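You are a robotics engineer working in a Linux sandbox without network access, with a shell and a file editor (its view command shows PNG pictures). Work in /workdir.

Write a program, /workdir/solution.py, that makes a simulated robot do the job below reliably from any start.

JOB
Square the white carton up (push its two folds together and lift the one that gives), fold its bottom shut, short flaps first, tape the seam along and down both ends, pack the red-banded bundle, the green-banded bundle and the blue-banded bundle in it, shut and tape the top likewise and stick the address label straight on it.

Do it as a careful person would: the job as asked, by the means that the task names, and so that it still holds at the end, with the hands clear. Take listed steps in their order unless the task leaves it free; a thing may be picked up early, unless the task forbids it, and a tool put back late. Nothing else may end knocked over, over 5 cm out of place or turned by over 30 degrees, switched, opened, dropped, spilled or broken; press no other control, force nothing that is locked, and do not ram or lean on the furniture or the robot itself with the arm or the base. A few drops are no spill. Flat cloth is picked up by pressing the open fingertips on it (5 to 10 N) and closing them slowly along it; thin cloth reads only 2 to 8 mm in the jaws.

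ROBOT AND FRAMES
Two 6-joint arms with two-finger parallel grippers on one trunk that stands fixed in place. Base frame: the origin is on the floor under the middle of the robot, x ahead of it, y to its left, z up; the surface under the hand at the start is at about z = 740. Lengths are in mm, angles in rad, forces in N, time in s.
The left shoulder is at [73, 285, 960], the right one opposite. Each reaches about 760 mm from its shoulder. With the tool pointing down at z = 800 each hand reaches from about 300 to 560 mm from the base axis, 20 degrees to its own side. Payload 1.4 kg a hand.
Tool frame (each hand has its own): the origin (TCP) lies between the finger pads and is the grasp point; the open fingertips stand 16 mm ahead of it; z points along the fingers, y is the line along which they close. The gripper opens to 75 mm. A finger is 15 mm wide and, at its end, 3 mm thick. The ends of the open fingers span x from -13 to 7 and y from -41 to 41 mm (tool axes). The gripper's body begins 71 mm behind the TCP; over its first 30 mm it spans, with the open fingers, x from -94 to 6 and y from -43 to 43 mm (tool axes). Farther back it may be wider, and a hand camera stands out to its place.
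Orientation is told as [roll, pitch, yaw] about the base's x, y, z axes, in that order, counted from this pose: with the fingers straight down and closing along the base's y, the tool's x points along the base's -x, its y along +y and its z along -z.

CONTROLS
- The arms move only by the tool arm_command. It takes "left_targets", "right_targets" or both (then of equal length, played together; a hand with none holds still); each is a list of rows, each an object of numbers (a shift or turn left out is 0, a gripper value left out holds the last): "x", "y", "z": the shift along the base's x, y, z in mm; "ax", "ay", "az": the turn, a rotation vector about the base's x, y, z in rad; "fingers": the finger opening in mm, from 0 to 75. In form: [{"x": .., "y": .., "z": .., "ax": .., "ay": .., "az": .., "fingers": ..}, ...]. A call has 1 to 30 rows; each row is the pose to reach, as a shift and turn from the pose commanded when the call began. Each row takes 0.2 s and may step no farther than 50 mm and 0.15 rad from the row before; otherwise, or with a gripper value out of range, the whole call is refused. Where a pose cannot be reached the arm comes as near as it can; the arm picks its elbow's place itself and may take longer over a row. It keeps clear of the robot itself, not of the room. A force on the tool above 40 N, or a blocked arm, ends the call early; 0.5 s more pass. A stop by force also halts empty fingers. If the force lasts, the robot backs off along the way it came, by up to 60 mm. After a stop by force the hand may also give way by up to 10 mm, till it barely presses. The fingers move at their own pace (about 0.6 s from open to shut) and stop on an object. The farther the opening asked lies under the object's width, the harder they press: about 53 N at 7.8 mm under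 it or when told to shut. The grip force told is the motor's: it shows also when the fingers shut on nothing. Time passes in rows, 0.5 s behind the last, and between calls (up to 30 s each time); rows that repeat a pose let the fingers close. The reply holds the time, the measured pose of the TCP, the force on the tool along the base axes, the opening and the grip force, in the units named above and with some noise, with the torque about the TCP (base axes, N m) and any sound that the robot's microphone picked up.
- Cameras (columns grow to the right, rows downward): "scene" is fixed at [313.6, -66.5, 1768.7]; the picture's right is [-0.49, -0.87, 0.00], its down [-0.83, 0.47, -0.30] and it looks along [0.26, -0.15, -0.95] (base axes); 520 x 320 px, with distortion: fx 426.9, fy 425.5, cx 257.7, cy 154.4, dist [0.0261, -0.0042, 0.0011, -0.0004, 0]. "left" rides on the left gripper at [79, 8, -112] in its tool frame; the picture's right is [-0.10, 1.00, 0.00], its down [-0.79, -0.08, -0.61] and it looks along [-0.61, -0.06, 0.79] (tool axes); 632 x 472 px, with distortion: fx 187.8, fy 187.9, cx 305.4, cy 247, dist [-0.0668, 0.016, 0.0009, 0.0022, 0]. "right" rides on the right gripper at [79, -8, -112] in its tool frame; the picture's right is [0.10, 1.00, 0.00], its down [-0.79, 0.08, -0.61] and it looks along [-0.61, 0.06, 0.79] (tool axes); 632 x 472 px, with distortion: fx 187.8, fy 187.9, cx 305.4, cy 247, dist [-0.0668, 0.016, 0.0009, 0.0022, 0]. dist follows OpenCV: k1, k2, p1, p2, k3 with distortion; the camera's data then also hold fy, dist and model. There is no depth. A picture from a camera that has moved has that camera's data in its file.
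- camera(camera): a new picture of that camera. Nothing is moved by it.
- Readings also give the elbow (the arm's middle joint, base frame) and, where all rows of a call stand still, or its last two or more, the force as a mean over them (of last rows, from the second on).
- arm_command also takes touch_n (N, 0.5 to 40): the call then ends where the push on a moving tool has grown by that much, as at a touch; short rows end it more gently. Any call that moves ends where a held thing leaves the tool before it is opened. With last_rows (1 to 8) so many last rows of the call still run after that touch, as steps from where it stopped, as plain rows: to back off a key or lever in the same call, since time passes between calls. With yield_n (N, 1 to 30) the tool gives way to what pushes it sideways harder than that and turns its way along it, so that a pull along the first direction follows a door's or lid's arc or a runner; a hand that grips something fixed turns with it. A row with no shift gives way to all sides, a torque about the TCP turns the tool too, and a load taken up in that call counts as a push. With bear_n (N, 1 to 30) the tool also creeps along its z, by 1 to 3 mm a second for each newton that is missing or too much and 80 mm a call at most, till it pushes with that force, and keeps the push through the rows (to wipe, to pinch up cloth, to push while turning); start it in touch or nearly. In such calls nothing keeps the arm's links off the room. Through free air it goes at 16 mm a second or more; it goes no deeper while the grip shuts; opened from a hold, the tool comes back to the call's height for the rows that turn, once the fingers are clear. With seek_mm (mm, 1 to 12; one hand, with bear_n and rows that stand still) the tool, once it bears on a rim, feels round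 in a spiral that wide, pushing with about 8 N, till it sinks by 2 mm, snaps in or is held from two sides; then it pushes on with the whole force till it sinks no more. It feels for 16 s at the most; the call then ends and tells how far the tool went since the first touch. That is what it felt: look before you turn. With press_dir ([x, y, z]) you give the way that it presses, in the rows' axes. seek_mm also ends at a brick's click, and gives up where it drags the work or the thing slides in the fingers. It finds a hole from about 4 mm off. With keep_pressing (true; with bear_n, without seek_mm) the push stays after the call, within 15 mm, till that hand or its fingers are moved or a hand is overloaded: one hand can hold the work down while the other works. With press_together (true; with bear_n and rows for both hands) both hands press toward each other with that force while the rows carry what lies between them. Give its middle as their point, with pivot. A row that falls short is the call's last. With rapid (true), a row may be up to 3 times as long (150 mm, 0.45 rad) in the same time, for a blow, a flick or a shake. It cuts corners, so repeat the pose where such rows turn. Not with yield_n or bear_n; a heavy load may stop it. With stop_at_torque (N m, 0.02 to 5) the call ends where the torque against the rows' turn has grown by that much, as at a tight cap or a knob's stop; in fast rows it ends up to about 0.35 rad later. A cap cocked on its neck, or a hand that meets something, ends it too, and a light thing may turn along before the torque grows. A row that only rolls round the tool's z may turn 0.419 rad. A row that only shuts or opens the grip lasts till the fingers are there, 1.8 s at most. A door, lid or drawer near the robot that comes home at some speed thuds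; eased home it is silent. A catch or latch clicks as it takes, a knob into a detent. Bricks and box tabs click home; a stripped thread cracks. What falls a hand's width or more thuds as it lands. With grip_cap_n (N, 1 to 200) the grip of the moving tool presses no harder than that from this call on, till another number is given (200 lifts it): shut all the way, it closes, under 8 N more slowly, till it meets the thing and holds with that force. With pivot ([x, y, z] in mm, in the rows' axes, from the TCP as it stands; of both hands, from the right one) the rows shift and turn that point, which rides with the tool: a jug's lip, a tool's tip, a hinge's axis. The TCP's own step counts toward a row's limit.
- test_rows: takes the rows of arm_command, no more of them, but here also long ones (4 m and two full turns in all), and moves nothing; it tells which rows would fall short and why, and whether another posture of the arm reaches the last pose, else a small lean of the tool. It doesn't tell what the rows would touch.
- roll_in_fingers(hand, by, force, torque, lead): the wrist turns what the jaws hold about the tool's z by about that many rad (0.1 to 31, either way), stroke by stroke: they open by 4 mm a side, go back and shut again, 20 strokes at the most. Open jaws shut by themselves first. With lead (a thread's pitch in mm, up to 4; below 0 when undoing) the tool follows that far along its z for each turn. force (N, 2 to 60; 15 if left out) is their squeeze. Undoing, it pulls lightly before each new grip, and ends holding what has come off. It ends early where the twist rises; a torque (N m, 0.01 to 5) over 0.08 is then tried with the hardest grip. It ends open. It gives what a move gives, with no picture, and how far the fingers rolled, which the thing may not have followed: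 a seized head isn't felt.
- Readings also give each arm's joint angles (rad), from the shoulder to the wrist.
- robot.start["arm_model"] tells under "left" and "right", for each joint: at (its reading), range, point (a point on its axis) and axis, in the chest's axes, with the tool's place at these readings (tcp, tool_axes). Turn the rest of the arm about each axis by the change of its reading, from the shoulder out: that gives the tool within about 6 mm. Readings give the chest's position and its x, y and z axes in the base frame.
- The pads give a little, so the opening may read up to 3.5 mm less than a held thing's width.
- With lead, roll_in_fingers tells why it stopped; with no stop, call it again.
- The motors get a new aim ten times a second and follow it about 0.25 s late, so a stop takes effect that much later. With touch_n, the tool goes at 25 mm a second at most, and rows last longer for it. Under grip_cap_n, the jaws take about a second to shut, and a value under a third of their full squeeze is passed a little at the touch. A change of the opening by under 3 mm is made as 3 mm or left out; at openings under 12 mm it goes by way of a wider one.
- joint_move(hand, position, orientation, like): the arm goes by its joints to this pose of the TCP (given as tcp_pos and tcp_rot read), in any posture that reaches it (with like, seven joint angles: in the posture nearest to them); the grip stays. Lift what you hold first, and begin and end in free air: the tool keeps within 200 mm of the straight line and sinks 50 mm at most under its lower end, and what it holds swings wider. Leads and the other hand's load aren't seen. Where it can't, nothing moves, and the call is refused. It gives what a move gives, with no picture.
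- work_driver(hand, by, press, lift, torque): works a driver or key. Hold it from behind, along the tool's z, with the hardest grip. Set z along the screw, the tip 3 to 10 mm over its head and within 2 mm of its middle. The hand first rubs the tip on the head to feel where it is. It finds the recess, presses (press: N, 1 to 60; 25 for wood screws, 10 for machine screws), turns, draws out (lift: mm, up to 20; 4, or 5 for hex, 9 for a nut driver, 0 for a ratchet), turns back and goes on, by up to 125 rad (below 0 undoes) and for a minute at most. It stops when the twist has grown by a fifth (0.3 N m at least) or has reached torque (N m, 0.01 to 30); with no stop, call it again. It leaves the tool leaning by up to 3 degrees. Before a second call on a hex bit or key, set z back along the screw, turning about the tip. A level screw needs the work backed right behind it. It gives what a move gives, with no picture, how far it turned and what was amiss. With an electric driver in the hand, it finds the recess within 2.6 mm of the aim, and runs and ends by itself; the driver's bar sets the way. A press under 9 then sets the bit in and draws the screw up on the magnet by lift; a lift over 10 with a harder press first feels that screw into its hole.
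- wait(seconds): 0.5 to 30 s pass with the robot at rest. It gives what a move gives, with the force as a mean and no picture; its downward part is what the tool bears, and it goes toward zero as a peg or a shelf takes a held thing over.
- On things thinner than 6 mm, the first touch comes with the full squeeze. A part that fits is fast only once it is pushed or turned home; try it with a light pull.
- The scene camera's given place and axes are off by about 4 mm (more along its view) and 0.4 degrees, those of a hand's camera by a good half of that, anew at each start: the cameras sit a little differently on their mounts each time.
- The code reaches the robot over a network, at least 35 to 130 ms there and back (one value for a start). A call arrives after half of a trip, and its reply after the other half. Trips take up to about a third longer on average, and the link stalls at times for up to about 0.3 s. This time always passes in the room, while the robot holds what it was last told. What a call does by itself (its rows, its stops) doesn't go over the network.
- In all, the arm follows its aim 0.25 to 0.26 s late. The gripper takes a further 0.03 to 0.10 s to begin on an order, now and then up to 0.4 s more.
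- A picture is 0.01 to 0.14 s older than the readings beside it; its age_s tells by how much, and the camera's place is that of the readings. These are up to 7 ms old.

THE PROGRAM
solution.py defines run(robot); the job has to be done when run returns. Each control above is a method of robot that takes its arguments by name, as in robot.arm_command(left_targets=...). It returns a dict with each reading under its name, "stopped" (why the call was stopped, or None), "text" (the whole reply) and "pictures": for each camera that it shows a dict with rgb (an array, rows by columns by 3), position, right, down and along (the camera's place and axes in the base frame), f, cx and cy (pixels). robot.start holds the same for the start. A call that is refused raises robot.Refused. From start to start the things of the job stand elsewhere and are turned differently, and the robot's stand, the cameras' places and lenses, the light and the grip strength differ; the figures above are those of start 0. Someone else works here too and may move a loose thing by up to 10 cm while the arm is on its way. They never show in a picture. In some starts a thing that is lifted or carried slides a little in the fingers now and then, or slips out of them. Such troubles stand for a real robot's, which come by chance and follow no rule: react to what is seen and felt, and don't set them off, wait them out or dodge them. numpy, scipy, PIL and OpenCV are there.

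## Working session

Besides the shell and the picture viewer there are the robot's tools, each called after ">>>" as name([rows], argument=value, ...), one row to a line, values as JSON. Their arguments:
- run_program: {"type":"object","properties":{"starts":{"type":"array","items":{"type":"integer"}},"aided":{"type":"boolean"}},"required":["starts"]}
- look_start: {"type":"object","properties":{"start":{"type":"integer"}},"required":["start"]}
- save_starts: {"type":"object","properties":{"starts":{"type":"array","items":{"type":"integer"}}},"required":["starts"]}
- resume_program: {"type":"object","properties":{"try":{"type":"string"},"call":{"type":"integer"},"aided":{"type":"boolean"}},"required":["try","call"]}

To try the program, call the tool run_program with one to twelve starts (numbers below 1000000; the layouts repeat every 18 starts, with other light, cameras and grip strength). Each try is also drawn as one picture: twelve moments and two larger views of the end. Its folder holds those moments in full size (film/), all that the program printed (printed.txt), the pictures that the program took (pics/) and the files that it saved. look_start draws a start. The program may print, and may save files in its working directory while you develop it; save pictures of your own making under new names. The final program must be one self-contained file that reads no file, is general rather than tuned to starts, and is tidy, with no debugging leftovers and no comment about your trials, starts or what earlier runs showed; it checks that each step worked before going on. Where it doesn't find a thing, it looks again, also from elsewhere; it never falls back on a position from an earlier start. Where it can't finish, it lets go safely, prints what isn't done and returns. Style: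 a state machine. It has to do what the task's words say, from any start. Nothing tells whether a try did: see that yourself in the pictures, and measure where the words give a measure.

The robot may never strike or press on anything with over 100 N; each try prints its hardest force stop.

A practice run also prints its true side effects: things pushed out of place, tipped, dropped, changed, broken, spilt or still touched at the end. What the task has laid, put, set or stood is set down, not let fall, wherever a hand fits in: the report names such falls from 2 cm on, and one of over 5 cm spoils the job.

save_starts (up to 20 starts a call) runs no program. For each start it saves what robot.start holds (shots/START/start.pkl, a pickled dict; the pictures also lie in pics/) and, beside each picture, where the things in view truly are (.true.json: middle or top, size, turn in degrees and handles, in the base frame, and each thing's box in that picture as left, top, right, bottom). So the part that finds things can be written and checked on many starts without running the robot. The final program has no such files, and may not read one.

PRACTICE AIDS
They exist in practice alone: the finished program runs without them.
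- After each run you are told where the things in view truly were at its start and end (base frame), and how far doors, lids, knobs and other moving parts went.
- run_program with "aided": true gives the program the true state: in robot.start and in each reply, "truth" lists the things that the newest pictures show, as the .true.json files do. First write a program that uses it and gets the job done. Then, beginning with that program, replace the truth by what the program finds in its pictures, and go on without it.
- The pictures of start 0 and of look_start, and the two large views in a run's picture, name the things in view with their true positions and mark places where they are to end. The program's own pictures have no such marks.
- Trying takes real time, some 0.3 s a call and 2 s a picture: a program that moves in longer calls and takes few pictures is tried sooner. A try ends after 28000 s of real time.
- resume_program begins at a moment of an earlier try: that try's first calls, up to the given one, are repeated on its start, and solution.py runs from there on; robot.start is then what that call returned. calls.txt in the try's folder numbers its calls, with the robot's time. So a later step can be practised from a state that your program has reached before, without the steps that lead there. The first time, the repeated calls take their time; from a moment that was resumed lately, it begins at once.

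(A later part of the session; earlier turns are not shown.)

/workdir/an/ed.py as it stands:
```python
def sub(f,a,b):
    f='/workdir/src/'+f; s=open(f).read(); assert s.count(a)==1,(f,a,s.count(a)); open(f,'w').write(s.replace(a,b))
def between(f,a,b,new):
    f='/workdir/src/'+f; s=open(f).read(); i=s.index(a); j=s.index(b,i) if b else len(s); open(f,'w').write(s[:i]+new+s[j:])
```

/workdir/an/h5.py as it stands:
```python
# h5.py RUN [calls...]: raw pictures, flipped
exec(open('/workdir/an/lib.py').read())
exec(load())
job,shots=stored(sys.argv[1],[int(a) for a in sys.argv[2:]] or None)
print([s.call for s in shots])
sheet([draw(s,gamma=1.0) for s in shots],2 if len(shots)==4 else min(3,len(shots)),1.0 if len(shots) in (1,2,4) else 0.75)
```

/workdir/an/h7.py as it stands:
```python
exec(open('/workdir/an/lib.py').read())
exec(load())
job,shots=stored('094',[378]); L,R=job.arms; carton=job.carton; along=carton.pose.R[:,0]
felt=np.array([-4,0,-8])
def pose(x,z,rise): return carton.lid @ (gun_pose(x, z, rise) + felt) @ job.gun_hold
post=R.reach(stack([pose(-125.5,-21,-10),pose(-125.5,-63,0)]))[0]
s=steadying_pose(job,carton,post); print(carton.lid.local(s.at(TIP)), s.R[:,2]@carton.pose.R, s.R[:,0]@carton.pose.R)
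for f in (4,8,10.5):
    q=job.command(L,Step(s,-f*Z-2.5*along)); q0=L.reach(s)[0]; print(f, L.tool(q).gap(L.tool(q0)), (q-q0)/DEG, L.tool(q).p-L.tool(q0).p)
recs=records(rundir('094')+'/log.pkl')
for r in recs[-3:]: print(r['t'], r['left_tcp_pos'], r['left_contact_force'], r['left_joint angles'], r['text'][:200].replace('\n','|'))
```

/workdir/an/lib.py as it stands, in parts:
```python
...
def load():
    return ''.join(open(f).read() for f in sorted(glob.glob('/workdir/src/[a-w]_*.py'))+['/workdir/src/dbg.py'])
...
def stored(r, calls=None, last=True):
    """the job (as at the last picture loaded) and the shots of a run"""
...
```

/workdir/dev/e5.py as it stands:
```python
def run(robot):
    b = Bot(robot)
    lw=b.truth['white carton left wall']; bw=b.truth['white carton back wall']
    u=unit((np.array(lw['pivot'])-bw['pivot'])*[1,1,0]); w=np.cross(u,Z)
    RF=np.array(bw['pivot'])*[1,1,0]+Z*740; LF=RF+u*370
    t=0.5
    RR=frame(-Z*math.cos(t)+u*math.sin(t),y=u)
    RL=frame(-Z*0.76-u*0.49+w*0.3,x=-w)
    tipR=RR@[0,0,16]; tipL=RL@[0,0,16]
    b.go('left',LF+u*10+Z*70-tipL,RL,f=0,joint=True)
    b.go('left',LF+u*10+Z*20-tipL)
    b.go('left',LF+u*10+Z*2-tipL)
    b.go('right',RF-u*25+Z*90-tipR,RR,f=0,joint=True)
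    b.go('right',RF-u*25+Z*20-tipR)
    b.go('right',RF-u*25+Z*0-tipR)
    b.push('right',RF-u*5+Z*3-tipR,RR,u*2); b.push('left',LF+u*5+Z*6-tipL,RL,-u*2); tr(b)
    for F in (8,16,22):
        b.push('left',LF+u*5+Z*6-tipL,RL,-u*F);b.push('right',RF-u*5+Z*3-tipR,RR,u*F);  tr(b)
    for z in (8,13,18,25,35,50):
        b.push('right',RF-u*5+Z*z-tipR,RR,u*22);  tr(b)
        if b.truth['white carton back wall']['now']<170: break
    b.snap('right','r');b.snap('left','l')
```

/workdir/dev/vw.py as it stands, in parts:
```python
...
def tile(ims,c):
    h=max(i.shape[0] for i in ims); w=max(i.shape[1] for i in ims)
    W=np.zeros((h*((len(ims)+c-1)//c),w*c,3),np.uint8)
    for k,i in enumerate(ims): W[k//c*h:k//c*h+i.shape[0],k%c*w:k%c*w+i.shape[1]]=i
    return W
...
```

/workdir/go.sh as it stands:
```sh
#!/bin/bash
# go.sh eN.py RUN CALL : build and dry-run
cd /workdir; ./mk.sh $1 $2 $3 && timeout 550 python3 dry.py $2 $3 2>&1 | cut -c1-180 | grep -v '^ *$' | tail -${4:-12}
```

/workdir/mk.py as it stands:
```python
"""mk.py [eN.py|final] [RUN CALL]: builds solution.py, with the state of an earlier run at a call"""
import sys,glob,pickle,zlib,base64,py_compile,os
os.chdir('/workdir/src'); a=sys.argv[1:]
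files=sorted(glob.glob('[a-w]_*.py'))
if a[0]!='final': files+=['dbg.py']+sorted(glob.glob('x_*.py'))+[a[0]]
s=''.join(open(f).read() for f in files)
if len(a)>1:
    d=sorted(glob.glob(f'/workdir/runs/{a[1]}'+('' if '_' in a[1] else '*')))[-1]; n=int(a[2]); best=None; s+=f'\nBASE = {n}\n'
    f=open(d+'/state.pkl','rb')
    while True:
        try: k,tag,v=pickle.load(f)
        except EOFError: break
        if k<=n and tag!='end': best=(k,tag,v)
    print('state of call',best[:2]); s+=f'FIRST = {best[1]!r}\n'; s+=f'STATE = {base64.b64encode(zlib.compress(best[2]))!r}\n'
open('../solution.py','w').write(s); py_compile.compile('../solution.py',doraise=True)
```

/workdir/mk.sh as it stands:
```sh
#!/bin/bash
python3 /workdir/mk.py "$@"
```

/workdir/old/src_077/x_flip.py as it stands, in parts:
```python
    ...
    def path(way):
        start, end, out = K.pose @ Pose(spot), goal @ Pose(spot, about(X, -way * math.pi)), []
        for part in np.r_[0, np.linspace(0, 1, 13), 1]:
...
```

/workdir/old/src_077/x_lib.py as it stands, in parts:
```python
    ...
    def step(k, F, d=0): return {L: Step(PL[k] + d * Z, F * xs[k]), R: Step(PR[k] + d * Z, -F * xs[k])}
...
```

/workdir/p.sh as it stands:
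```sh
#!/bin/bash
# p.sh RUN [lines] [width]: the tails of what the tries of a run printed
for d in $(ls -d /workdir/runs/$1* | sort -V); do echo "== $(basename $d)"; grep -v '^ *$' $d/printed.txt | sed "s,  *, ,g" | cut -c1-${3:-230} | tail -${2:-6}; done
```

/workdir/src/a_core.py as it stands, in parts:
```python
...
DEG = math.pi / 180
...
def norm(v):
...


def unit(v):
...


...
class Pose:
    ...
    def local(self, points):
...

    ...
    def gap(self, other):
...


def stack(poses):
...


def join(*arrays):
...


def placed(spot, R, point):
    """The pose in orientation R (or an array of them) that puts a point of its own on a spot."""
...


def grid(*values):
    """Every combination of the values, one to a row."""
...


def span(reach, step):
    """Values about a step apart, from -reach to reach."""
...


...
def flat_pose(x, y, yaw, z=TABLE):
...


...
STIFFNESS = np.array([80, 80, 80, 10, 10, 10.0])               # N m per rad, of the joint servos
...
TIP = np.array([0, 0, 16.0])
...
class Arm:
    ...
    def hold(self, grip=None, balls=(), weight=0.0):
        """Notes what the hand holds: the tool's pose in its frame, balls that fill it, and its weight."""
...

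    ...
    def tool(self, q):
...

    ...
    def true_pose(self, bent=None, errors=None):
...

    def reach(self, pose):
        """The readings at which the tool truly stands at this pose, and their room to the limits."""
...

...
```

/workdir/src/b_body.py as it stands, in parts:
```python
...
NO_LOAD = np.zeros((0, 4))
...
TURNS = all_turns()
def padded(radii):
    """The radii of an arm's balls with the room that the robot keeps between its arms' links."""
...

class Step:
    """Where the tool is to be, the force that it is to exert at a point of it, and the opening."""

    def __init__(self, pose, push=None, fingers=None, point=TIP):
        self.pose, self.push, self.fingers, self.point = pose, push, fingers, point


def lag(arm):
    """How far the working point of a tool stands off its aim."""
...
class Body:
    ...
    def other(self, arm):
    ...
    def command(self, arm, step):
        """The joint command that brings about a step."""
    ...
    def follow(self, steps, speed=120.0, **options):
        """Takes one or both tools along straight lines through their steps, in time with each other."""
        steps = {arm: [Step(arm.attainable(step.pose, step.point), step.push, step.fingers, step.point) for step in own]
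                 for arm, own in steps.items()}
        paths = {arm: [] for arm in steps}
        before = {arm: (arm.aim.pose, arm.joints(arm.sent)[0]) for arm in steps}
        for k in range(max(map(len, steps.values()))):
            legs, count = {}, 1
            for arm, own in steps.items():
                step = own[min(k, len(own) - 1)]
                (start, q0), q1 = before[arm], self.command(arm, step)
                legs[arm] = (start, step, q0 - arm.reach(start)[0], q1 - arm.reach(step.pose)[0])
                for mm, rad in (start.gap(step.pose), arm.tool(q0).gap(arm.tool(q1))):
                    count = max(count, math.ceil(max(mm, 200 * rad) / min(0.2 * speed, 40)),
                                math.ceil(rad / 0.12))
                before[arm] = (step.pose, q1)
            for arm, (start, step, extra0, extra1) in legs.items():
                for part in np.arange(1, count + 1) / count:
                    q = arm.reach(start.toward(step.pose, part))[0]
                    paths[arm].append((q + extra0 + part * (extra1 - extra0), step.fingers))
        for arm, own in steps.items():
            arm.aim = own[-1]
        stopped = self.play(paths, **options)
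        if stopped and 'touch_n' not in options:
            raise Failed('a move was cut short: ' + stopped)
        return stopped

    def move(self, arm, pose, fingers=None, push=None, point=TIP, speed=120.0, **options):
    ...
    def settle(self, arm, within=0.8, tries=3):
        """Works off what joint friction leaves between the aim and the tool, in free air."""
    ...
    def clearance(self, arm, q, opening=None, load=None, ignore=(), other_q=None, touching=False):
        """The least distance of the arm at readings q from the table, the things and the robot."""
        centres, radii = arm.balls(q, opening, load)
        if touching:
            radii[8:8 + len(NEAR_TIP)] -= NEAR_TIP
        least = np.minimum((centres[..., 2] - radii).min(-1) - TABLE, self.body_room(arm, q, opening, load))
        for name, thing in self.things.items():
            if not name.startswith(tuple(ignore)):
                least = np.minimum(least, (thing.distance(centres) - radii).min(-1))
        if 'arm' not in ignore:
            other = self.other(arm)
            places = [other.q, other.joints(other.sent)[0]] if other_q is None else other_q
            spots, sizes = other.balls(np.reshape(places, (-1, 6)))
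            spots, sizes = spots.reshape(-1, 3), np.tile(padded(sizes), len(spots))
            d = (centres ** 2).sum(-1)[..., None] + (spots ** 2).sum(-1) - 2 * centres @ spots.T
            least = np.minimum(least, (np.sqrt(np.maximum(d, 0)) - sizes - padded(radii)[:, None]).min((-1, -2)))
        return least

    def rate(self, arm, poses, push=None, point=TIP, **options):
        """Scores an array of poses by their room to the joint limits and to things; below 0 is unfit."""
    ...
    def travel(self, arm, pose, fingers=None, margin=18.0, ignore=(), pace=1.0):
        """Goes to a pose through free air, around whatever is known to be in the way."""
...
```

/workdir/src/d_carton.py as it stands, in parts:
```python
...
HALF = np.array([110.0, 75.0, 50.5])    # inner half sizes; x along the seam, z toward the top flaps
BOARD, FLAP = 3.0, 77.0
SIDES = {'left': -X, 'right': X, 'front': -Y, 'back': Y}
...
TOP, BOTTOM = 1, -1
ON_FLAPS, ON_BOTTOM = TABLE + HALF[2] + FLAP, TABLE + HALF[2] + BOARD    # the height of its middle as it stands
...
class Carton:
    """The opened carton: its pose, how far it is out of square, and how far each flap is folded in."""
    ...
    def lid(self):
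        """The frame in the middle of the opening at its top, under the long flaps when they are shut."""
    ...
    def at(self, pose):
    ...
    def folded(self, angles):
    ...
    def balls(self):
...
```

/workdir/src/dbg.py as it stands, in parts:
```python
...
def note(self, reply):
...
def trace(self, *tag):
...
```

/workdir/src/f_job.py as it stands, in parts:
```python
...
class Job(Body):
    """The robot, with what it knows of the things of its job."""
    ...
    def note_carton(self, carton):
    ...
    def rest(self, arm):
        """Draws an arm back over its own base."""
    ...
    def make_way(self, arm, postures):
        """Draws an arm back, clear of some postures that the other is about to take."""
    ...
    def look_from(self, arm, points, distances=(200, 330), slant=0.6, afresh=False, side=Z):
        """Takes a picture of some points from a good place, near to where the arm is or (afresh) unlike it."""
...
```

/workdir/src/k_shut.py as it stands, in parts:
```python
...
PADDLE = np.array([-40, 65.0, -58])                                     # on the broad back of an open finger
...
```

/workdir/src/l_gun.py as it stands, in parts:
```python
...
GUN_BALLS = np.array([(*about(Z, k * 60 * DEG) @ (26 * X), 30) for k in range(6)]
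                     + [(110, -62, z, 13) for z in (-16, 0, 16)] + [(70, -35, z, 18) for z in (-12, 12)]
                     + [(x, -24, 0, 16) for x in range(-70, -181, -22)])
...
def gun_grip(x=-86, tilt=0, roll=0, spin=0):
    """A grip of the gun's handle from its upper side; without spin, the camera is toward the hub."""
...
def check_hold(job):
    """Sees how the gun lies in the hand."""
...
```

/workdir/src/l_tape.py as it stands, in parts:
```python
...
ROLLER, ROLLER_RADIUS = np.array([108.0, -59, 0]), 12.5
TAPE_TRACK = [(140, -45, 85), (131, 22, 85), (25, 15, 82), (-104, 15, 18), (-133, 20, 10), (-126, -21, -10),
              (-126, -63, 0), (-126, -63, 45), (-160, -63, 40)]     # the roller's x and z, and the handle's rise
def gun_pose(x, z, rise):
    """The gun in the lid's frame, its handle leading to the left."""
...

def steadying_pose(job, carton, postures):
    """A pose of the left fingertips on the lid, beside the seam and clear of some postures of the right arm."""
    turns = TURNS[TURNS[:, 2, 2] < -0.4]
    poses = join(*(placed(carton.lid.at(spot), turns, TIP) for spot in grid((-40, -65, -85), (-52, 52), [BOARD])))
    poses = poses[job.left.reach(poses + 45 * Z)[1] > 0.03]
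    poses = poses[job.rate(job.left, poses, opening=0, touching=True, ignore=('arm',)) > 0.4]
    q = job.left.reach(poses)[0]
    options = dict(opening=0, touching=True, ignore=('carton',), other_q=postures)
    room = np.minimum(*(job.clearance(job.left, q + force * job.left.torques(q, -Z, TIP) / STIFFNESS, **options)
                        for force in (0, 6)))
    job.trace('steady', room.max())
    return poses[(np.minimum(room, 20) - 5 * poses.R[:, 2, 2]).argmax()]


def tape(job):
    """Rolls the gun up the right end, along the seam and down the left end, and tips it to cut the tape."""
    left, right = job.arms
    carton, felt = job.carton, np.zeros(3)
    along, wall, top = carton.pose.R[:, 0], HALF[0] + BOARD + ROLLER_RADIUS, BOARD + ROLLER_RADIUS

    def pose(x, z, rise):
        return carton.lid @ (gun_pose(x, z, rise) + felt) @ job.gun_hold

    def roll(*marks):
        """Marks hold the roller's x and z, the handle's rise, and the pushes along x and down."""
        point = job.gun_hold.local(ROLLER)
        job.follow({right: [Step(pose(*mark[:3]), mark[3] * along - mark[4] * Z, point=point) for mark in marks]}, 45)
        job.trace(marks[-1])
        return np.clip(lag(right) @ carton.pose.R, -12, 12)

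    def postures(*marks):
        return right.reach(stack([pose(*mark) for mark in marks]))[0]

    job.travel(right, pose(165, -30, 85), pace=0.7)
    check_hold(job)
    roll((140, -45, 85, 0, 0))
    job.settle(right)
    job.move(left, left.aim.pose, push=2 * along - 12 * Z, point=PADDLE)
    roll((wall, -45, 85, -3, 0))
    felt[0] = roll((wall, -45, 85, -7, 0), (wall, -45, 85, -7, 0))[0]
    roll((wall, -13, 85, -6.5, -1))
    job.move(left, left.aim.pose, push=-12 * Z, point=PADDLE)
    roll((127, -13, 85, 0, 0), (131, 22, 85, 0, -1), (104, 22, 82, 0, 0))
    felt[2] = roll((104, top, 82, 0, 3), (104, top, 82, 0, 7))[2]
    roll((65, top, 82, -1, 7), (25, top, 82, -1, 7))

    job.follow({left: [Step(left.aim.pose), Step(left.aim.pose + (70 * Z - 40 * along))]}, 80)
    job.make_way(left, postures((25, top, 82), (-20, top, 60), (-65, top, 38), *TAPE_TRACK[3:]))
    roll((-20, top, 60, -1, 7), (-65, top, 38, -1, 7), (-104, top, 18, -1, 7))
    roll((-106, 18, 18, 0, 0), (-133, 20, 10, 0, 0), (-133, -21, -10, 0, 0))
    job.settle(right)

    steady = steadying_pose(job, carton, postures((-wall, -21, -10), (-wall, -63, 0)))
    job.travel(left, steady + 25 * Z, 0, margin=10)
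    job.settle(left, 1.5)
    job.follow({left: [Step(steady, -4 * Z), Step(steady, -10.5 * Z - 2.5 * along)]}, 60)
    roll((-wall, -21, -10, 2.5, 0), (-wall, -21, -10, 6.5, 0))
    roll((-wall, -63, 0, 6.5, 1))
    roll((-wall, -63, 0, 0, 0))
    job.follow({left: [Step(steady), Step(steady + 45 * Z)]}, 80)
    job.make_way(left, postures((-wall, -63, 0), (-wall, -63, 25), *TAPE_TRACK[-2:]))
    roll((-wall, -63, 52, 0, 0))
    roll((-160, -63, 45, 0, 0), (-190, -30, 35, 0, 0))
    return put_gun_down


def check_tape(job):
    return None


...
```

```bash
cd /workdir && sed -n 36,50p dry.py | cut -c1-200; python3 dry.py shots/6 2>&1 | grep -v '^ *$' | tail
```

```text
        return {**s.r,'pictures':{camera:pic}}
if __name__=='__main__':
    a=sys.argv[1]
    if a.startswith('shots'):
        import json
        st=pickle.load(open(a+'/start.pkl','rb')); st['truth']=[t for f in glob.glob(a+'/pics/*.true.json') for t in json.load(open(f))['things']]
    else:
        d=sorted(glob.glob(f'/workdir/runs/{a}'+('' if '_' in a else '*')))[-1]; L=log(d); import re; m=re.findall(r'^BASE = (\d+)',open(d+'/solution.py').read(),re.M); n=int(sys.argv[2])-(int(m[-1]) 
        for l in L[:n+1]:
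            st.update(l); T={k:v for k,v in T.items() if 'white carton' not in k or not l.get('truth')}; T.update({t['name']:t for t in l.get('truth') or []})
        st={k:v for k,v in st.items() if 'out of reach' not in k and k not in ('sound',)}; st['truth']=list(T.values())
    os.environ['DRY']='1'; os.makedirs('/tmp/dry',exist_ok=True); os.chdir('/tmp/dry'); os.system('rm -f /tmp/dry/*')
    runpy.run_path('/workdir/solution.py')['run'](Mock(st))
    runpy.run_path('/workdir/solution.py')['run'](Mock(st))
    ~~~~~~~~~~~~~~~~~~~~~~~~~~~~~~~~~~~~~~~~~~~~~^^^^^^^^^^
  File "/workdir/solution.py", line 2492, in run
    try: main(job)
         ~~~~^^^^^
  File "/workdir/solution.py", line 2504, in main
    P = R.attainable(placed(spot, axes(z, x=Z), TIP))
  File "/workdir/solution.py", line 322, in attainable
    raise Failed(f'the {self.name} arm cannot reach {np.round(pose.p)}')
<run_path>.Failed: the right arm cannot reach [ 480. -320.  753.]
```

```bash
cd /workdir && sed -i 's/axes(z, x=Z), TIP))/axes(z, x=-out), TIP))/' src/e5.py && ./mk.sh e5.py; python3 dry.py shots/6 2>&1 | grep -v '^ *$' | tail
```

```text
out35 one 19.2 [124.97   0.4 ] [ 0.   5.7  3.7 13.7  0.  -0. ] False at [ 0.  0. 25.]
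out35 many 23.0 [149.51   0.48] [ 0.   6.9  4.4 16.4  0.  -0. ] False at [ 0.  0. 25.]
out60 one 19.2 [163.61   0.56] [ 0.   5.7  3.3 22.9  0.  -0. ] False at [ 0.  0. 25.]
out60 many 23.0 [195.66   0.67] [ 0.   7.   4.  27.5  0.  -0. ] False at [ 0.  0. 25.]
side45 one 19.2 [85.04  0.25] [  0.    5.2   1.9 -11.1  12.8  -3.6] False at [ 0.  0. 25.]
side45 many 23.0 [102.12   0.3 ] [  0.    6.4   2.3 -13.3  15.3  -4.3] False at [ 0.  0. 25.]
end 81
```

>>> run_program(starts=[6], aided=true)

```text
start 6: the program ran to its end; ended at 52 s after 39 calls; force stops 3, the hardest at 43 N; side effects: none; picture: runs/096_start6/film.png
truly, at the start (base frame, mm): red-banded bundle middle [506.0, -210.0, 757.0], turned -76.0 degrees; white carton inside top [280.0, -216.0, 818.0], turned -135.0 degrees; green-banded bundle middle [407.0, -18.0, 757.0], turned 102.0 degrees; blue-banded bundle middle [508.0, 81.0, 757.0], turned -119.0 degrees; address label middle [590.0, -110.0, 815.0], turned -135.0 degrees; white carton front top flap middle [374.0, -310.0, 742.0], turned to 0.0 degrees (shut 90.0, open 0.0); white carton back top flap middle [268.0, -416.0, 751.0], turned to 0.0 degrees (shut 90.0, open 0.0); white carton left top flap middle [396.0, -283.0, 748.0], turned to 0.0 degrees (shut 90.0, open 0.0); white carton back wall middle [205.0, -354.0, 751.0], turned to 178.0 degrees (shut 90.0, open 0.0); white carton left wall middle [336.0, -223.0, 748.0], turned to 2.0 degrees (shut 90.0, open 0.0); carton leaflet middle [505.0, -547.0, 873.0], turned -135.0 degrees; white carton left bottom flap middle [276.0, -163.0, 748.0], turned to 0.0 degrees (shut 90.0, open 0.0); white carton front bottom flap middle [248.0, -185.0, 742.0],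 turned to 0.0 degrees (shut 90.0, open 0.0); white carton back bottom flap middle [142.0, -291.0, 751.0], turned to 0.0 degrees (shut 90.0, open 0.0); red tape gun middle [30.0, -548.0, 769.0], turned -35.0 degrees; label feeder middle [609.0, -128.0, 777.0], turned -135.0 degrees
truly, at the end (base frame, mm): red-banded bundle middle [506.0, -210.0, 757.0], turned -76.0 degrees; white carton inside top [280.0, -216.0, 818.0], turned -135.0 degrees; green-banded bundle middle [407.0, -18.0, 757.0], turned 102.0 degrees; blue-banded bundle middle [508.0, 81.0, 757.0], turned -119.0 degrees; address label middle [590.0, -110.0, 815.0], turned -135.0 degrees; white carton left top flap middle [396.0, -283.0, 748.0], turned to 0.2 degrees (shut 90.0, open 0.0); white carton front top flap middle [374.0, -310.0, 742.0], turned to 0.1 degrees (shut 90.0, open 0.0); white carton left wall middle [336.0, -223.0, 748.0], turned to 2.0 degrees (shut 90.0, open 0.0); label feeder middle [609.0, -128.0, 777.0], turned -135.0 degrees; white carton back top flap middle [268.0, -416.0, 751.0], turned to 0.4 degrees (shut 90.0, open 0.0); carton leaflet middle [537.0, -600.0, 873.0], turned -135.0 degrees; white carton left bottom flap middle [276.0, -163.0, 748.0], turned to 0.0 degrees (shut 90.0, open 0.0); white carton front bottom flap middle [249.0, -185.0, 742.0], turned to -0.0 degrees (shut 90.0, open 0.0); white carton back wall middle [205.0, -354.0, 751.0], turned to 178.0 degrees (shut 90.0, open 0.0); white carton back bottom flap middle [143.0, -291.0, 751.0], turned to 0.0 degrees (shut 90.0, open 0.0)
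truly, parts that move: white carton front top flap turns from 90 (shut) to 0 (open) degrees: 0 at the start, 0 to 0.1 on the way, 0.1 at the end; white carton back top flap turns from 90 (shut) to 0 (open) degrees: 0 at the start, 0 to 0.4 on the way, 0.4 at the end; white carton left top flap turns from 90 (shut) to 0 (open) degrees: 0 at the start, 0 to 0.2 on the way, 0.2 at the end; white carton back wall turns from 90 (shut) to 0 (open) degrees: 178 at the start, 178 to 178 on the way, 178 at the end; white carton left wall turns from 90 (shut) to 0 (open) degrees: 2 at the start, 2 to 2 on the way, 2 at the end; white carton left bottom flap turns from 90 (shut) to 0 (open) degrees: 0 at the start, 0 to 0 on the way, 0 at the end; white carton front bottom flap turns from 90 (shut) to 0 (open) degrees: 0 at the start, 0 to 0 on the way, -0 at the end; white carton back bottom flap turns from 90 (shut) to 0 (open) degrees: 0 at the start, 0 to 0 on the way, 0 at the end
```

```bash
cd /workdir && ./p.sh 096 30 170
```

```text
== 096_start6
out35 one 19.2 [124.97 0.4 ] [ 0. 5.7 3.7 13.7 0. -0. ] False at [-7. -0. -5.]
STOP 5 stopped in row 2 (right hand): the force on the tool passed its limit at 40 N (the readings are from after the stop); the commanded pose is now the me
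out35 many 2.0 [7.23 0.02] [ 0. 0. 0.3 1. 0. -0. ] True at [-8. 1. -6.]
STOP 8 stopped in row 3 (right hand): the force on the tool passed its limit at 43 N (the readings are from after the stop); the commanded pose is now the me
out60 one 2.4 [14.7 0.05] [ 0. 0.2 0.4 2.4 0. -0. ] True at [ 2. 0. 24.]
STOP 11 stopped in row 2 (right hand): the force on the tool passed its limit at 42 N (the readings are from after the stop); the commanded pose is now the me
out60 many 2.0 [11.11 0.04] [ 0. 0.1 0.3 1.9 0. -0. ] True at [ 2. 2. 26.]
STOP 14 stopped in row 2 (right hand): the arm was blocked (forearm on something outside); the commanded pose is now the measured one
side45 one 1.6 [3.68 0.03] [ 0. -0.4 0.1 -0.7 0.8 -0.3] True at [ 7. 2. 27.]
side45 many 23.0 [102.12 0.3 ] [ 0. 6.4 2.3 -13.3 15.3 -4.3] False at [ 30. -44. 0.]
end 39
```

```bash
cd /workdir && cat >> an/h7.py <<'EOF'
for r in recs[-3:]:
    job.note(r); L.sent=L.read; print(carton.lid.local(L.true_pose().at(TIP)))
print(recs[-1]['text'])
EOF
python3 an/h7.py | tail -26 | cut -c1-200
```

```text
[-443.04 -106.99  261.42]
[-443.04 -106.99  261.42]
STOP 3 stopped in row 12 (left hand): the arm was blocked (hand on something outside); the commanded pose is now the measured one
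[-443.04 -106.99  261.42]
t: 702.4
left_tcp_pos: [478.8, -141.3, 940.5]
left_tcp_rot: [-0.566, -0.361, 0.728]
left_contact_force: [1.3, -1.2, 0.5]
left_moment: [-0.06, -0.07, 0.02]
left_opening: 0.0
left_grasp_force: 37.3
left_joint angles: [0.822, 0.897, 0.0, 0.82, 0.822, 1.864, 1.353]
left_elbow: [214.0, 133.9, 1125.0]
right_tcp_pos: [410.5, 134.2, 879.5]
right_tcp_rot: [-1.557, 0.168, 1.691]
right_contact_force: [-0.6, -0.2, -3.1]
right_moment: [0.27, -0.02, 0.0]
right_opening: 21.9
right_grasp_force: 52.0
right_joint angles: [1.196, 1.131, 0.0, 1.569, -1.098, 2.649, -1.712]
right_elbow: [154.9, -58.9, 1072.0]
left joints allow a turn about the tool's z of: [0.349, -0.698]
chest position: [-0.2, -0.1, 960.0]
chest axes: [[1.0, 0.0, 0.0], [0.0, 1.0, 0.0], [0.0, 0.0, 1.0]]
stops so far: 2, the hardest at 40 N
stopped in row 12 (left hand): the arm was blocked (hand on something outside); the commanded pose is now the measured one
```

```bash
cd /workdir && cat > /tmp/e.py <<'EOF'
import sys; sys.path.insert(0,'/workdir/an')
from ed import *
sub('b_body.py',"""                before[arm] = (step.pose, q1)
""","""                strain = norm(arm.tool(q1).p - step.pose.p) - norm(arm.tool(q0).p - start.p)
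                count = max(count, math.ceil(strain / 6))
                before[arm] = (step.pose, q1)
""")
between('l_tape.py','def steadying_pose','def tape(job)','''def steadying_pose(job, carton, postures):
    """A stiff pose of the left fingertips on the lid, near the seam and clear of some postures of the right arm."""
    arm, turns = job.left, TURNS[TURNS[:, 2, 2] < -0.4]
    poses = join(*(placed(carton.lid.at(spot), turns, TIP) for spot in grid((-15, -45, -75), span(50, 25), [BOARD])))
    poses = poses[arm.reach(poses + 45 * Z)[1] > 0.03]
    poses = poses[job.rate(arm, poses, opening=0, touching=True, ignore=('arm',)) > 0.4]
    q = arm.reach(poses)[0]
    torques, options = arm.torques(q, -Z, TIP), dict(opening=0, touching=True, ignore=('carton',), other_q=postures)
    room = np.minimum(*(job.clearance(arm, q + force * torques / STIFFNESS, **options) for force in (0, 7)))
    give, aside = 1000 * (torques ** 2 / STIFFNESS).sum(-1), np.abs(carton.lid.local(poses.at(TIP))[:, 1])
    best = (np.minimum(room, 15) - 2.5 * give - aside / 12).argmax()
    job.trace('steady', room.max(), room[best], give[best], carton.lid.local(poses[best].at(TIP)), poses[best].R[:, 2] @ carton.pose.R)
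    return poses[best]


''')
EOF
python3 /tmp/e.py; cat > an/h3.py <<'EOF'
exec(open('/workdir/an/lib.py').read())
exec(load())
job,shots=stored('091',[333]); arm=job.right
grip=gun_grip(-80,-3); arm.hold(grip,GUN_BALLS,4); arm.fingers=22
Job.trace=lambda s,*a: print(*[np.round(x,1) for x in a[1:]],end=' ')
for z in (ON_FLAPS,ON_BOTTOM):
  for x,y,yaw in ((459,-175,-78),(459,-175,-88),(459,-140,-90),(430,-150,-92),(440,-200,-88),(490,-150,-88)):
    print(x,y,yaw,z,end=': ')
    K=Carton(flat_pose(x,y,yaw*DEG,z)).folded({(s,TOP):math.pi/2 for s in SIDES}); job.note_carton(K)
    for r1,r2 in ((-10,0),):
        P=stack([K.lid@gun_pose(*m)@grip for m in ((-126,-21,r1),(-126,-63,r2))]); q,room=arm.reach(P)
        t=time.time(); s=steadying_pose(job,K,q); print(round(time.time()-t,1),end=' ')
        c=job.command(job.left,Step(s,-13*Z-3.5*K.pose.R[:,0])); print(np.round(job.left.tool(c).gap(s),2), job.clearance(job.left,c,opening=0,touching=True,ignore=('carton','label'),other_q=q).round(),end='')
    print()
EOF
python3 an/h3.py
```

```text
459 -175 -78 867.5: 21.3 21.3 6.8 [-45.   0.   3.] [ 0.3  0.5 -0.8] 0.7 [116.89   0.4 ] -14.0
459 -175 -88 867.5: 20.1 15.3 5.8 [-75. -25.   3.] [ 0.   0.5 -0.9] 0.5 [102.86   0.36] -7.0
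459 -140 -90 867.5: 36.5 22.6 5.3 [-75.   0.   3.] [-0.   0.5 -0.9] 0.6 [92.14  0.32] -8.0
430 -150 -92 867.5: 29.2 23.4 5.1 [-75.   0.   3.] [-0.   0.5 -0.9] 0.7 [89.98  0.32] -6.0
440 -200 -88 867.5: 16.0 16.0 6.7 [-45. -25.   3.] [ 0.4  0.3 -0.9] 0.5 [114.78   0.38] -23.0
490 -150 -88 867.5: 28.1 17.1 6.3 [-75.   0.   3.] [ 0.2  0.3 -0.9] 0.5 [104.9    0.35] -21.0
459 -175 -78 793.5: 23.4 15.7 5.1 [-75.   0.   3.] [ 0.2  0.3 -0.9] 0.7 [97.96  0.32] -16.0
459 -175 -88 793.5: 24.5 18.3 5.5 [-75.   0.   3.] [ 0.   0.5 -0.9] 0.8 [103.29   0.33] -16.0
459 -140 -90 793.5: 42.4 23.6 4.7 [-75.   0.   3.] [ 0.2  0.3 -0.9] 0.8 [87.48  0.28] -5.0
430 -150 -92 793.5: 39.2 24.3 4.3 [-75.   0.   3.] [ 0.3 -0.1 -1. ] 0.9 [82.92  0.27] -6.0
440 -200 -88 793.5: 17.7 12.4 5.1 [-75. -25.   3.] [ 0.2  0.3 -0.9] 0.6 [97.15  0.32] -10.0
490 -150 -88 793.5: 34.2 17.8 5.6 [-75.   0.   3.] [ 0.   0.5 -0.9] 0.6 [104.57   0.33] -17.0
```

```bash
cd /workdir && python3 - <<'EOF'
s=open('an/h3.py').read()
s=s.replace("print(np.round(job.left.tool(c).gap(s),2), job.clearance(job.left,c,opening=0,touching=True,ignore=('carton','label'),other_q=q).round(),end='')",
"""qc=np.array([job.command(arm,Step(p,7*K.pose.R[:,0],point=grip.local(ROLLER))) for p in P])
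        def aa(ql,qr):
            c1,r1=job.left.balls(ql,0,NO_LOAD,True); c2,r2=arm.balls(qr,22,NO_LOAD,True); c2=c2.reshape(-1,3); r2=np.tile(r2,2)
            d=norm(c1[:,None]-c2)-padded(r1)[:,None]-padded(r2); i,j=np.unravel_index(d.argmin(),d.shape); return f'{d.min():.0f}({i},{j%len(r1)})'
        print(aa(job.left.reach(s)[0],q),aa(c,q),aa(c,qc),end='')""")
open('an/h3.py','w').write(s)
EOF
python3 an/h3.py | cut -d' ' -f1-4,6-
```

```text
459 -175 -78 867.5: 21.3 6.8 [-45.   0.   3.] [ 0.3  0.5 -0.8] 0.7 29(3,3) 15(3,3) -2(58,57)
459 -175 -88 867.5: 15.3 5.8 [-75. -25.   3.] [ 0.   0.5 -0.9] 0.5 31(4,2) 0(26,57) -20(26,57)
459 -140 -90 867.5: 22.6 5.3 [-75.   0.   3.] [-0.   0.5 -0.9] 0.6 44(58,2) 23(58,3) 14(58,3)
430 -150 -92 867.5: 23.4 5.1 [-75.   0.   3.] [-0.   0.5 -0.9] 0.7 32(58,2) 16(58,3) 10(58,3)
440 -200 -88 867.5: 16.0 6.7 [-45. -25.   3.] [ 0.4  0.3 -0.9] 0.4 19(58,3) 0(58,4) -8(58,4)
490 -150 -88 867.5: 17.1 6.3 [-75.   0.   3.] [ 0.2  0.3 -0.9] 0.5 35(3,3) 15(4,3) -0(49,57)
459 -175 -78 793.5: 15.7 5.1 [-75.   0.   3.] [ 0.2  0.3 -0.9] 0.6 40(3,2) 12(58,57) -11(58,57)
459 -175 -88 793.5: 18.3 5.5 [-75.   0.   3.] [ 0.   0.5 -0.9] 0.8 30(4,2) 19(3,3) 7(28,57)
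459 -140 -90 793.5: 23.6 4.7 [-75.   0.   3.] [ 0.2  0.3 -0.9] 0.7 33(57,3) 6(57,4) -12(58,57)
430 -150 -92 793.5: 24.3 4.3 [-75.   0.   3.] [ 0.3 -0.1 -1. ] 0.8 61(3,2) 44(3,3) 33(3,3)
440 -200 -88 793.5: 12.4 5.1 [-75. -25.   3.] [ 0.2  0.3 -0.9] 0.8 17(58,3) -3(58,4) -14(58,4)
490 -150 -88 793.5: 17.8 5.6 [-75.   0.   3.] [ 0.   0.5 -0.9] 0.6 63(58,3) 23(28,57) 3(28,57)
```

```bash
cd /workdir && cat > /tmp/e.py <<'EOF'
import sys; sys.path.insert(0,'/workdir/an')
from ed import *
between('b_body.py','class Step:','    """Where the tool is to be','''def apart(balls, others):
    """The room between an arm's balls, for each of its postures, and the other's in any of theirs."""
    (centres, radii), spots = balls, others[0].reshape(-1, 3)
    squares = (centres ** 2).sum(-1)[..., None] + (spots ** 2).sum(-1) - 2 * centres @ spots.T
    gaps = np.sqrt(np.maximum(squares, 0)) - np.resize(padded(others[1]), len(spots)) - padded(radii)[:, None]
    return gaps.min((-1, -2))


class Step:
''')
between('b_body.py',"            spots, sizes = other.balls(np.reshape(places","        return least\n\n    def rate","""            least = np.minimum(least, apart((centres, radii), other.balls(places)))
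""")
between('l_tape.py','def steadying_pose','def tape(job)','''def steadying_step(job, carton, steps):
    """The left fingertips press stiffly on the lid, near the seam and clear of some steps of the right arm."""
    (left, right), turns = job.arms, TURNS[TURNS[:, 2, 2] < -0.4]
    push = -13 * Z - 3.5 * carton.pose.R[:, 0]
    poses = join(*(placed(carton.lid.at(spot), turns, TIP) for spot in grid((-15, -45, -75), span(50, 25), [BOARD])))
    poses = poses[left.reach(poses + 45 * Z)[1] > 0.03]
    poses = poses[job.rate(left, poses, opening=0, touching=True, ignore=('arm',)) > 0.4]
    q, others = left.reach(poses)[0], right.reach(stack([step.pose for step in steps]))[0]
    strain, sent = left.torques(q, push, TIP) / STIFFNESS, [*others, *(job.command(right, step) for step in steps)]
    room = np.minimum(job.clearance(left, q, 0, ignore=('carton',), other_q=others, touching=True),
                      apart(left.balls(q + strain, 0), right.balls(sent, load=NO_LOAD)) + 4)
    give, aside = norm(left.tool(q + strain).p - poses.p), np.abs(carton.lid.local(poses.at(TIP))[:, 1])
    best = (np.minimum(room, 12) - np.maximum(give / 10, give / 2 - 44) - aside / 12).argmax()
    job.trace('steady', room.max(), room[best], give[best], carton.lid.local(poses[best].at(TIP)), poses[best].R[:, 2] @ carton.pose.R)
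    return Step(poses[best], push)


''')
between('l_tape.py','def tape(job)','def check_tape','''def tape(job):
    """Rolls the gun up the right end, along the seam and down the left end, and tips it to cut the tape."""
    left, right = job.arms
    carton, felt = job.carton, np.zeros(3)
    along, wall, top = carton.pose.R[:, 0], HALF[0] + BOARD + ROLLER_RADIUS, BOARD + ROLLER_RADIUS

    def step(x, z, rise, sideways=0, down=0):
        """The roller's place and the handle's rise, with the pushes along the carton and down."""
        pose = carton.lid @ (gun_pose(x, z, rise) + felt) @ job.gun_hold
        return Step(pose, sideways * along - down * Z, point=job.gun_hold.local(ROLLER))

    def roll(*marks):
        job.follow({right: [step(*mark) for mark in marks]}, 45)
        job.trace(marks[-1])
        return np.clip(lag(right) @ carton.pose.R, -12, 12)

    def postures(*marks):
        return right.reach(stack([step(*mark).pose for mark in marks]))[0]

    job.travel(right, step(165, -30, 85).pose, pace=0.7)
    check_hold(job)
    roll((140, -45, 85))
    job.settle(right)
    job.move(left, left.aim.pose, push=2 * along - 12 * Z, point=PADDLE)
    felt[0] = roll((wall, -45, 85, -3), (wall, -45, 85, -7), (wall, -45, 85, -7))[0]
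    roll((wall, -13, 85, -6.5, -1))
    job.move(left, left.aim.pose, push=-12 * Z, point=PADDLE)
    roll((127, -13, 85), (131, 22, 85, 0, -1), (104, 22, 82))
    felt[2] = roll((104, top, 82), (104, top, 82, 0, 3))[2]
    felt[2] += roll((104, top, 82, 0, 7))[2] / 2
    roll((65, top, 82, -1, 7), (25, top, 82, -1, 7))

    job.follow({left: [Step(left.aim.pose), Step(left.aim.pose + (70 * Z - 40 * along))]}, 80)
    job.make_way(left, postures((25, top, 82), (-20, top, 60), (-65, top, 38), *TAPE_TRACK[3:]))
    roll((-20, top, 60, -1, 7), (-65, top, 38, -1, 7), (-104, top, 18, -1, 7))
    roll((-106, 18, 18), (-133, 20, 10), (-133, -21, -10))
    job.settle(right)

    steady = steadying_step(job, carton, [step(-wall, -21, -10, 7.5), step(-wall, -63, 0, 7.5)])
    job.travel(left, steady.pose + 25 * Z, 0, margin=10)
    job.settle(left, 1.5)
    job.follow({left: [Step(steady.pose), Step(steady.pose, -4 * Z), Step(steady.pose, -11 * Z)]}, 60)
    felt[0] += roll((-wall, -21, -10, 3))[0]
    job.follow({left: [steady]}, 60)
    roll((-wall, -21, -10, 7.5))
    roll((-wall, -63, 0, 7.5, 1))
    roll((-wall, -63, 0))
    job.follow({left: [Step(steady.pose), Step(steady.pose + 45 * Z)]}, 80)
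    job.make_way(left, postures((-wall, -63, 0), (-wall, -63, 25), *TAPE_TRACK[-2:]))
    roll((-wall, -63, 52), (-160, -63, 45), (-190, -30, 35))
    return put_gun_down


''')
s=open('/workdir/an/h3.py').read()
s=s[:s.index("        t=time.time()")]+'''        s=steadying_step(job,K,[Step(p,7.5*K.pose.R[:,0],point=grip.local(ROLLER)) for p in P])
    print()
'''
open('/workdir/an/h3.py','w').write(s)
EOF
python3 /tmp/e.py; python3 an/h3.py
```

```text
459 -175 -78 867.5: 37.4 14.2 103.9 [-75.   0.   3.] [ 0.5 -0.3 -0.8] 
459 -175 -88 867.5: 23.0 9.9 105.8 [-75.   0.   3.] [ 0.4  0.  -0.9] 
459 -140 -90 867.5: 33.6 12.6 90.7 [-75.   0.   3.] [ 0.2  0.3 -0.9] 
430 -150 -92 867.5: 34.1 17.9 90.3 [-75.   0.   3.] [-0.   0.5 -0.9] 
440 -200 -88 867.5: 23.0 14.4 124.5 [-45.  -0.   3.] [ 0.4  0.3 -0.9] 
490 -150 -88 867.5: 20.0 14.0 119.5 [-45.  -0.   3.] [ 0.4  0.3 -0.9] 
459 -175 -78 793.5: 45.2 15.5 102.7 [-75.   0.   3.] [ 0.4 -0.1 -0.9] 
459 -175 -88 793.5: 34.7 13.7 103.9 [-75.   0.   3.] [ 0.   0.5 -0.9] 
459 -140 -90 793.5: 46.6 35.9 90.5 [-75.   0.   3.] [ 0.2  0.1 -1. ] 
430 -150 -92 793.5: 47.1 37.8 83.4 [-75.   0.   3.] [ 0.3 -0.1 -1. ] 
440 -200 -88 793.5: 32.6 17.3 108.5 [-75.   0.   3.] [ 0.2  0.3 -0.9] 
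490 -150 -88 793.5: 30.8 16.0 103.5 [-75.   0.   3.] [ 0.2  0.3 -0.9] 
```

```bash
cd /workdir && cp src/e2.py src/e4.py && cat >> src/e4.py <<'EOF'
PATIENCE = 0
def check_tape(job):
    carton = job.carton
    for arm, side in ((job.left, 'left'), (job.right, 'right')):
        wall = carton.wall(side)
        job.rest(job.other(arm))
        job.look_from(arm, wall.at(grid((-40, 0, 40), (-30, 10, 50), [12])), (110, 200), 0.85, side=unit(wall.R[:, 2] + 0.6 * Z))
EOF
./go.sh e4.py 092 358 4 | cut -c1-100
```

```text
state of call (358, 'tape')
   [389] hold 0.0 [-78.99 -25.28  -5.53] [0. 0. 0.] | [ 436. -186.  865.] yaw -82  th 88 L90 R90 F90
[394] -> check_tape t=642 real=3
     [{'name': 'red tape gun', 'centre': [31.0, -546.0, 790.0], 'size': [307.0, 125.0, 58.0], 'yaw':
end 400
```

>>> resume_program(try="092_start6", call=358, aided=true)

```text
start 6: the program ran to its end; ended at 766 s after 50 calls; force stops 0; side effects: bundle red is still touched; bundle green is still touched; bundle blue is still touched; picture: runs/097_start6/film.png
truly, at the start (base frame, mm): red-banded bundle middle [506.0, -210.0, 757.0], turned -76.0 degrees; white carton inside top [280.0, -216.0, 818.0], turned -135.0 degrees; green-banded bundle middle [407.0, -18.0, 757.0], turned 102.0 degrees; blue-banded bundle middle [508.0, 81.0, 757.0], turned -119.0 degrees; address label middle [590.0, -110.0, 815.0], turned -135.0 degrees; white carton front top flap middle [374.0, -310.0, 742.0], turned to 0.0 degrees (shut 90.0, open 0.0); white carton back top flap middle [268.0, -416.0, 751.0], turned to 0.0 degrees (shut 90.0, open 0.0); white carton left top flap middle [396.0, -283.0, 748.0], turned to 0.0 degrees (shut 90.0, open 0.0); white carton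 back wall middle [205.0, -354.0, 751.0], turned to 178.0 degrees (shut 90.0, open 0.0); white carton left wall middle [336.0, -223.0, 748.0], turned to 2.0 degrees (shut 90.0, open 0.0); carton leaflet middle [505.0, -547.0, 873.0], turned -135.0 degrees; white carton left bottom flap middle [276.0, -163.0, 748.0], turned to 0.0 degrees (shut 90.0, open 0.0); white carton front bottom flap middle [248.0, -185.0, 742.0], turned to 0.0 degrees (shut 90.0, open 0.0); white carton back bottom flap middle [142.0, -291.0, 751.0], turned to 0.0 degrees (shut 90.0, open 0.0); red tape gun middle [30.0, -548.0, 769.0], turned -35.0 degrees; label feeder middle [609.0, -128.0, 777.0], turned -135.0 degrees
truly, at the end (base frame, mm): white carton middle [514.0, -188.0, 866.0], turned 96.0 degrees; red-banded bundle middle [77.0, -105.0, 873.0], turned -15.0 degrees; white carton inside top [438.0, -196.0, 911.0], turned 96.0 degrees; green-banded bundle middle [77.0, -10.0, 873.0], turned 165.0 degrees; blue-banded bundle middle [80.0, 84.0, 873.0], turned -15.0 degrees; address label middle [590.0, -110.0, 815.0], turned -135.0 degrees; white carton left bottom flap middle [444.0, -272.0, 913.0], turned to 89.9 degrees (shut 90.0, open 0.0); white carton left wall middle [449.0, -310.0, 866.0], turned to 92.4 degrees (shut 90.0, open 0.0); white carton back bottom flap middle [400.0, -206.0, 917.0], turned to 90.2 degrees (shut 90.0, open 0.0); white carton front bottom flap middle [476.0, -192.0, 917.0], turned to 89.9 degrees (shut 90.0, open 0.0); white carton back wall middle [362.0, -210.0, 866.0], turned to 87.6 degrees (shut 90.0, open 0.0); white carton left top flap middle [449.0, -310.0, 782.0], turned to 0.0 degrees (shut 90.0, open 0.0); white carton right bottom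 flap middle [432.0, -125.0, 913.0], turned to 89.9 degrees (shut 90.0, open 0.0); white carton back top flap middle [363.0, -210.0, 778.0], turned to 1.4 degrees (shut 90.0, open 0.0); white carton front top flap middle [513.0, -188.0, 778.0], turned to 1.0 degrees (shut 90.0, open 0.0); white carton right wall middle [426.0, -88.0, 866.0], turned to 92.4 degrees (shut 90.0, open 0.0)
truly, parts that move: white carton front top flap turns from 90 (shut) to 0 (open) degrees: 0 at the start, 0 to 1 on the way, 1 at the end; white carton back top flap turns from 90 (shut) to 0 (open) degrees: 0 at the start, 0 to 3.4 on the way, 1.4 at the end; white carton left top flap turns from 90 (shut) to 0 (open) degrees: 0 at the start, 0 to 0 on the way, 0 at the end; white carton back wall turns from 90 (shut) to 0 (open) degrees: 178 at the start, 87.6 to 178 on the way, 87.6 at the end; white carton left wall turns from 90 (shut) to 0 (open) degrees: 2 at the start, 2 to 92.4 on the way, 92.4 at the end; white carton left bottom flap turns from 90 (shut) to 0 (open) degrees: 0 at the start, 0 to 89.9 on the way, 89.9 at the end; white carton front bottom flap turns from 90 (shut) to 0 (open) degrees: 0 at the start, 0 to 90 on the way, 89.9 at the end; white carton back bottom flap turns from 90 (shut) to 0 (open) degrees: 0 at the start, 0 to 90.2 on the way, 90.2 at the end
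```

```bash
cd /workdir && ./p.sh 097 30 150; python3 an/h5.py 097
```

```text
== 097_start6
[358] -> tape t=642 real=3
 [361] hold 0.71 [-78.19 -25.18 -5.53] [-0.24 -0.46 0.05] | [ 436. -186. 865.] yaw -82 th 88 L90 R90 F90 B90 f3 b3 | l-1,-2,-1 r1,1,-3
 [362] (140, -45, 85) | [ 436. -186. 865.] yaw -82 th 88 L90 R90 F90 B90 f3 b3 | l-1,-2,-1 r-1,-2,-2
 [365] (np.float64(125.5), -45, 85, -7) | [ 437. -186. 866.] yaw -82 th 88 L90 R90 F90 B90 b3 | l0,-4,-2 r-4,0,1
 [366] (np.float64(125.5), -13, 85, -6.5, -1) | [ 438. -184. 867.] yaw -82 th 88 L90 R90 F90 B90 b3 | l-1,-2,-2 r-2,3,1
 [368] (104, 22, 82) | [ 439. -184. 867.] yaw -82 th 88 L90 R90 F90 B90 b3 | l-2,-2,-2 r0,5,0
 [369] (104, 15.5, 82, 0, 3) | [ 437. -186. 866.] yaw -82 th 88 L90 R90 F90 B90 b3 | l-1,-2,-2 r-1,-5,-9
 [370] (104, 15.5, 82, 0, 7) | [ 437. -185. 866.] yaw -82 th 88 L90 R90 F90 B90 b3 | l-1,-2,-2 r1,-2,-0
 [371] (25, 15.5, 82, -1, 7) | [ 437. -186. 866.] yaw -82 th 88 L90 R90 F90 B90 b3 | l-1,-2,-2 r-4,1,0
 [375] (-104, 15.5, 18, -1, 7) | [ 437. -182. 869.] yaw -82 [ 0.03 -0. 1. ] th 88 L90 R90 F90 B90 b3 | l3,0,-1 r-2,1,3
 [376] (-133, -21, -10) | [ 437. -186. 866.] yaw -82 th 88 L90 R90 F90 B90 b3 | l3,0,-1 r3,-6,1
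 [379] steady 41.501428847257216 14.4228686669274 104.04455538781431 [-75. -0. 3.] [ 0.06 0.46 -0.89] | [ 437. -186. 866.] yaw -82 th 88 L90 R90 F90 B
 [385] (np.float64(-125.5), -21, -10, 3) | [ 438. -186. 866.] yaw -82 th 88 L90 R90 F90 B90 b3 | l-1,0,-0 r5,-0,-2
 [387] (np.float64(-125.5), -21, -10, 7.5) | [ 436. -189. 866.] yaw -84 th 88 L90 R90 F90 B90 b3 | l1,2,0 r4,0,-3
 [388] (np.float64(-125.5), -63, 0, 7.5, 1) | [ 436. -189. 866.] yaw -84 th 88 L90 R90 F90 B90 b3 | l1,2,0 r4,2,0
 [389] (np.float64(-125.5), -63, 0) | [ 436. -189. 866.] yaw -84 th 88 L90 R90 F90 B90 b3 | l1,2,0 r-0,2,0
 [393] (-190, -30, 35) | [ 438. -199. 866.] yaw -84 th 88 L90 R90 F90 B90 b3 | l1,4,1 r1,-1,-8
[393] -> put_gun_down t=727 real=160
 [397] hold 0.75 [-77.94 -25.12 -10.21] [-0.15 -3.5 0.06] | no box | l4,0,1 r-0,1,-0
[402] -> check_tape t=750 real=197
 []
end 408
[361, 397, 405, 408]
```

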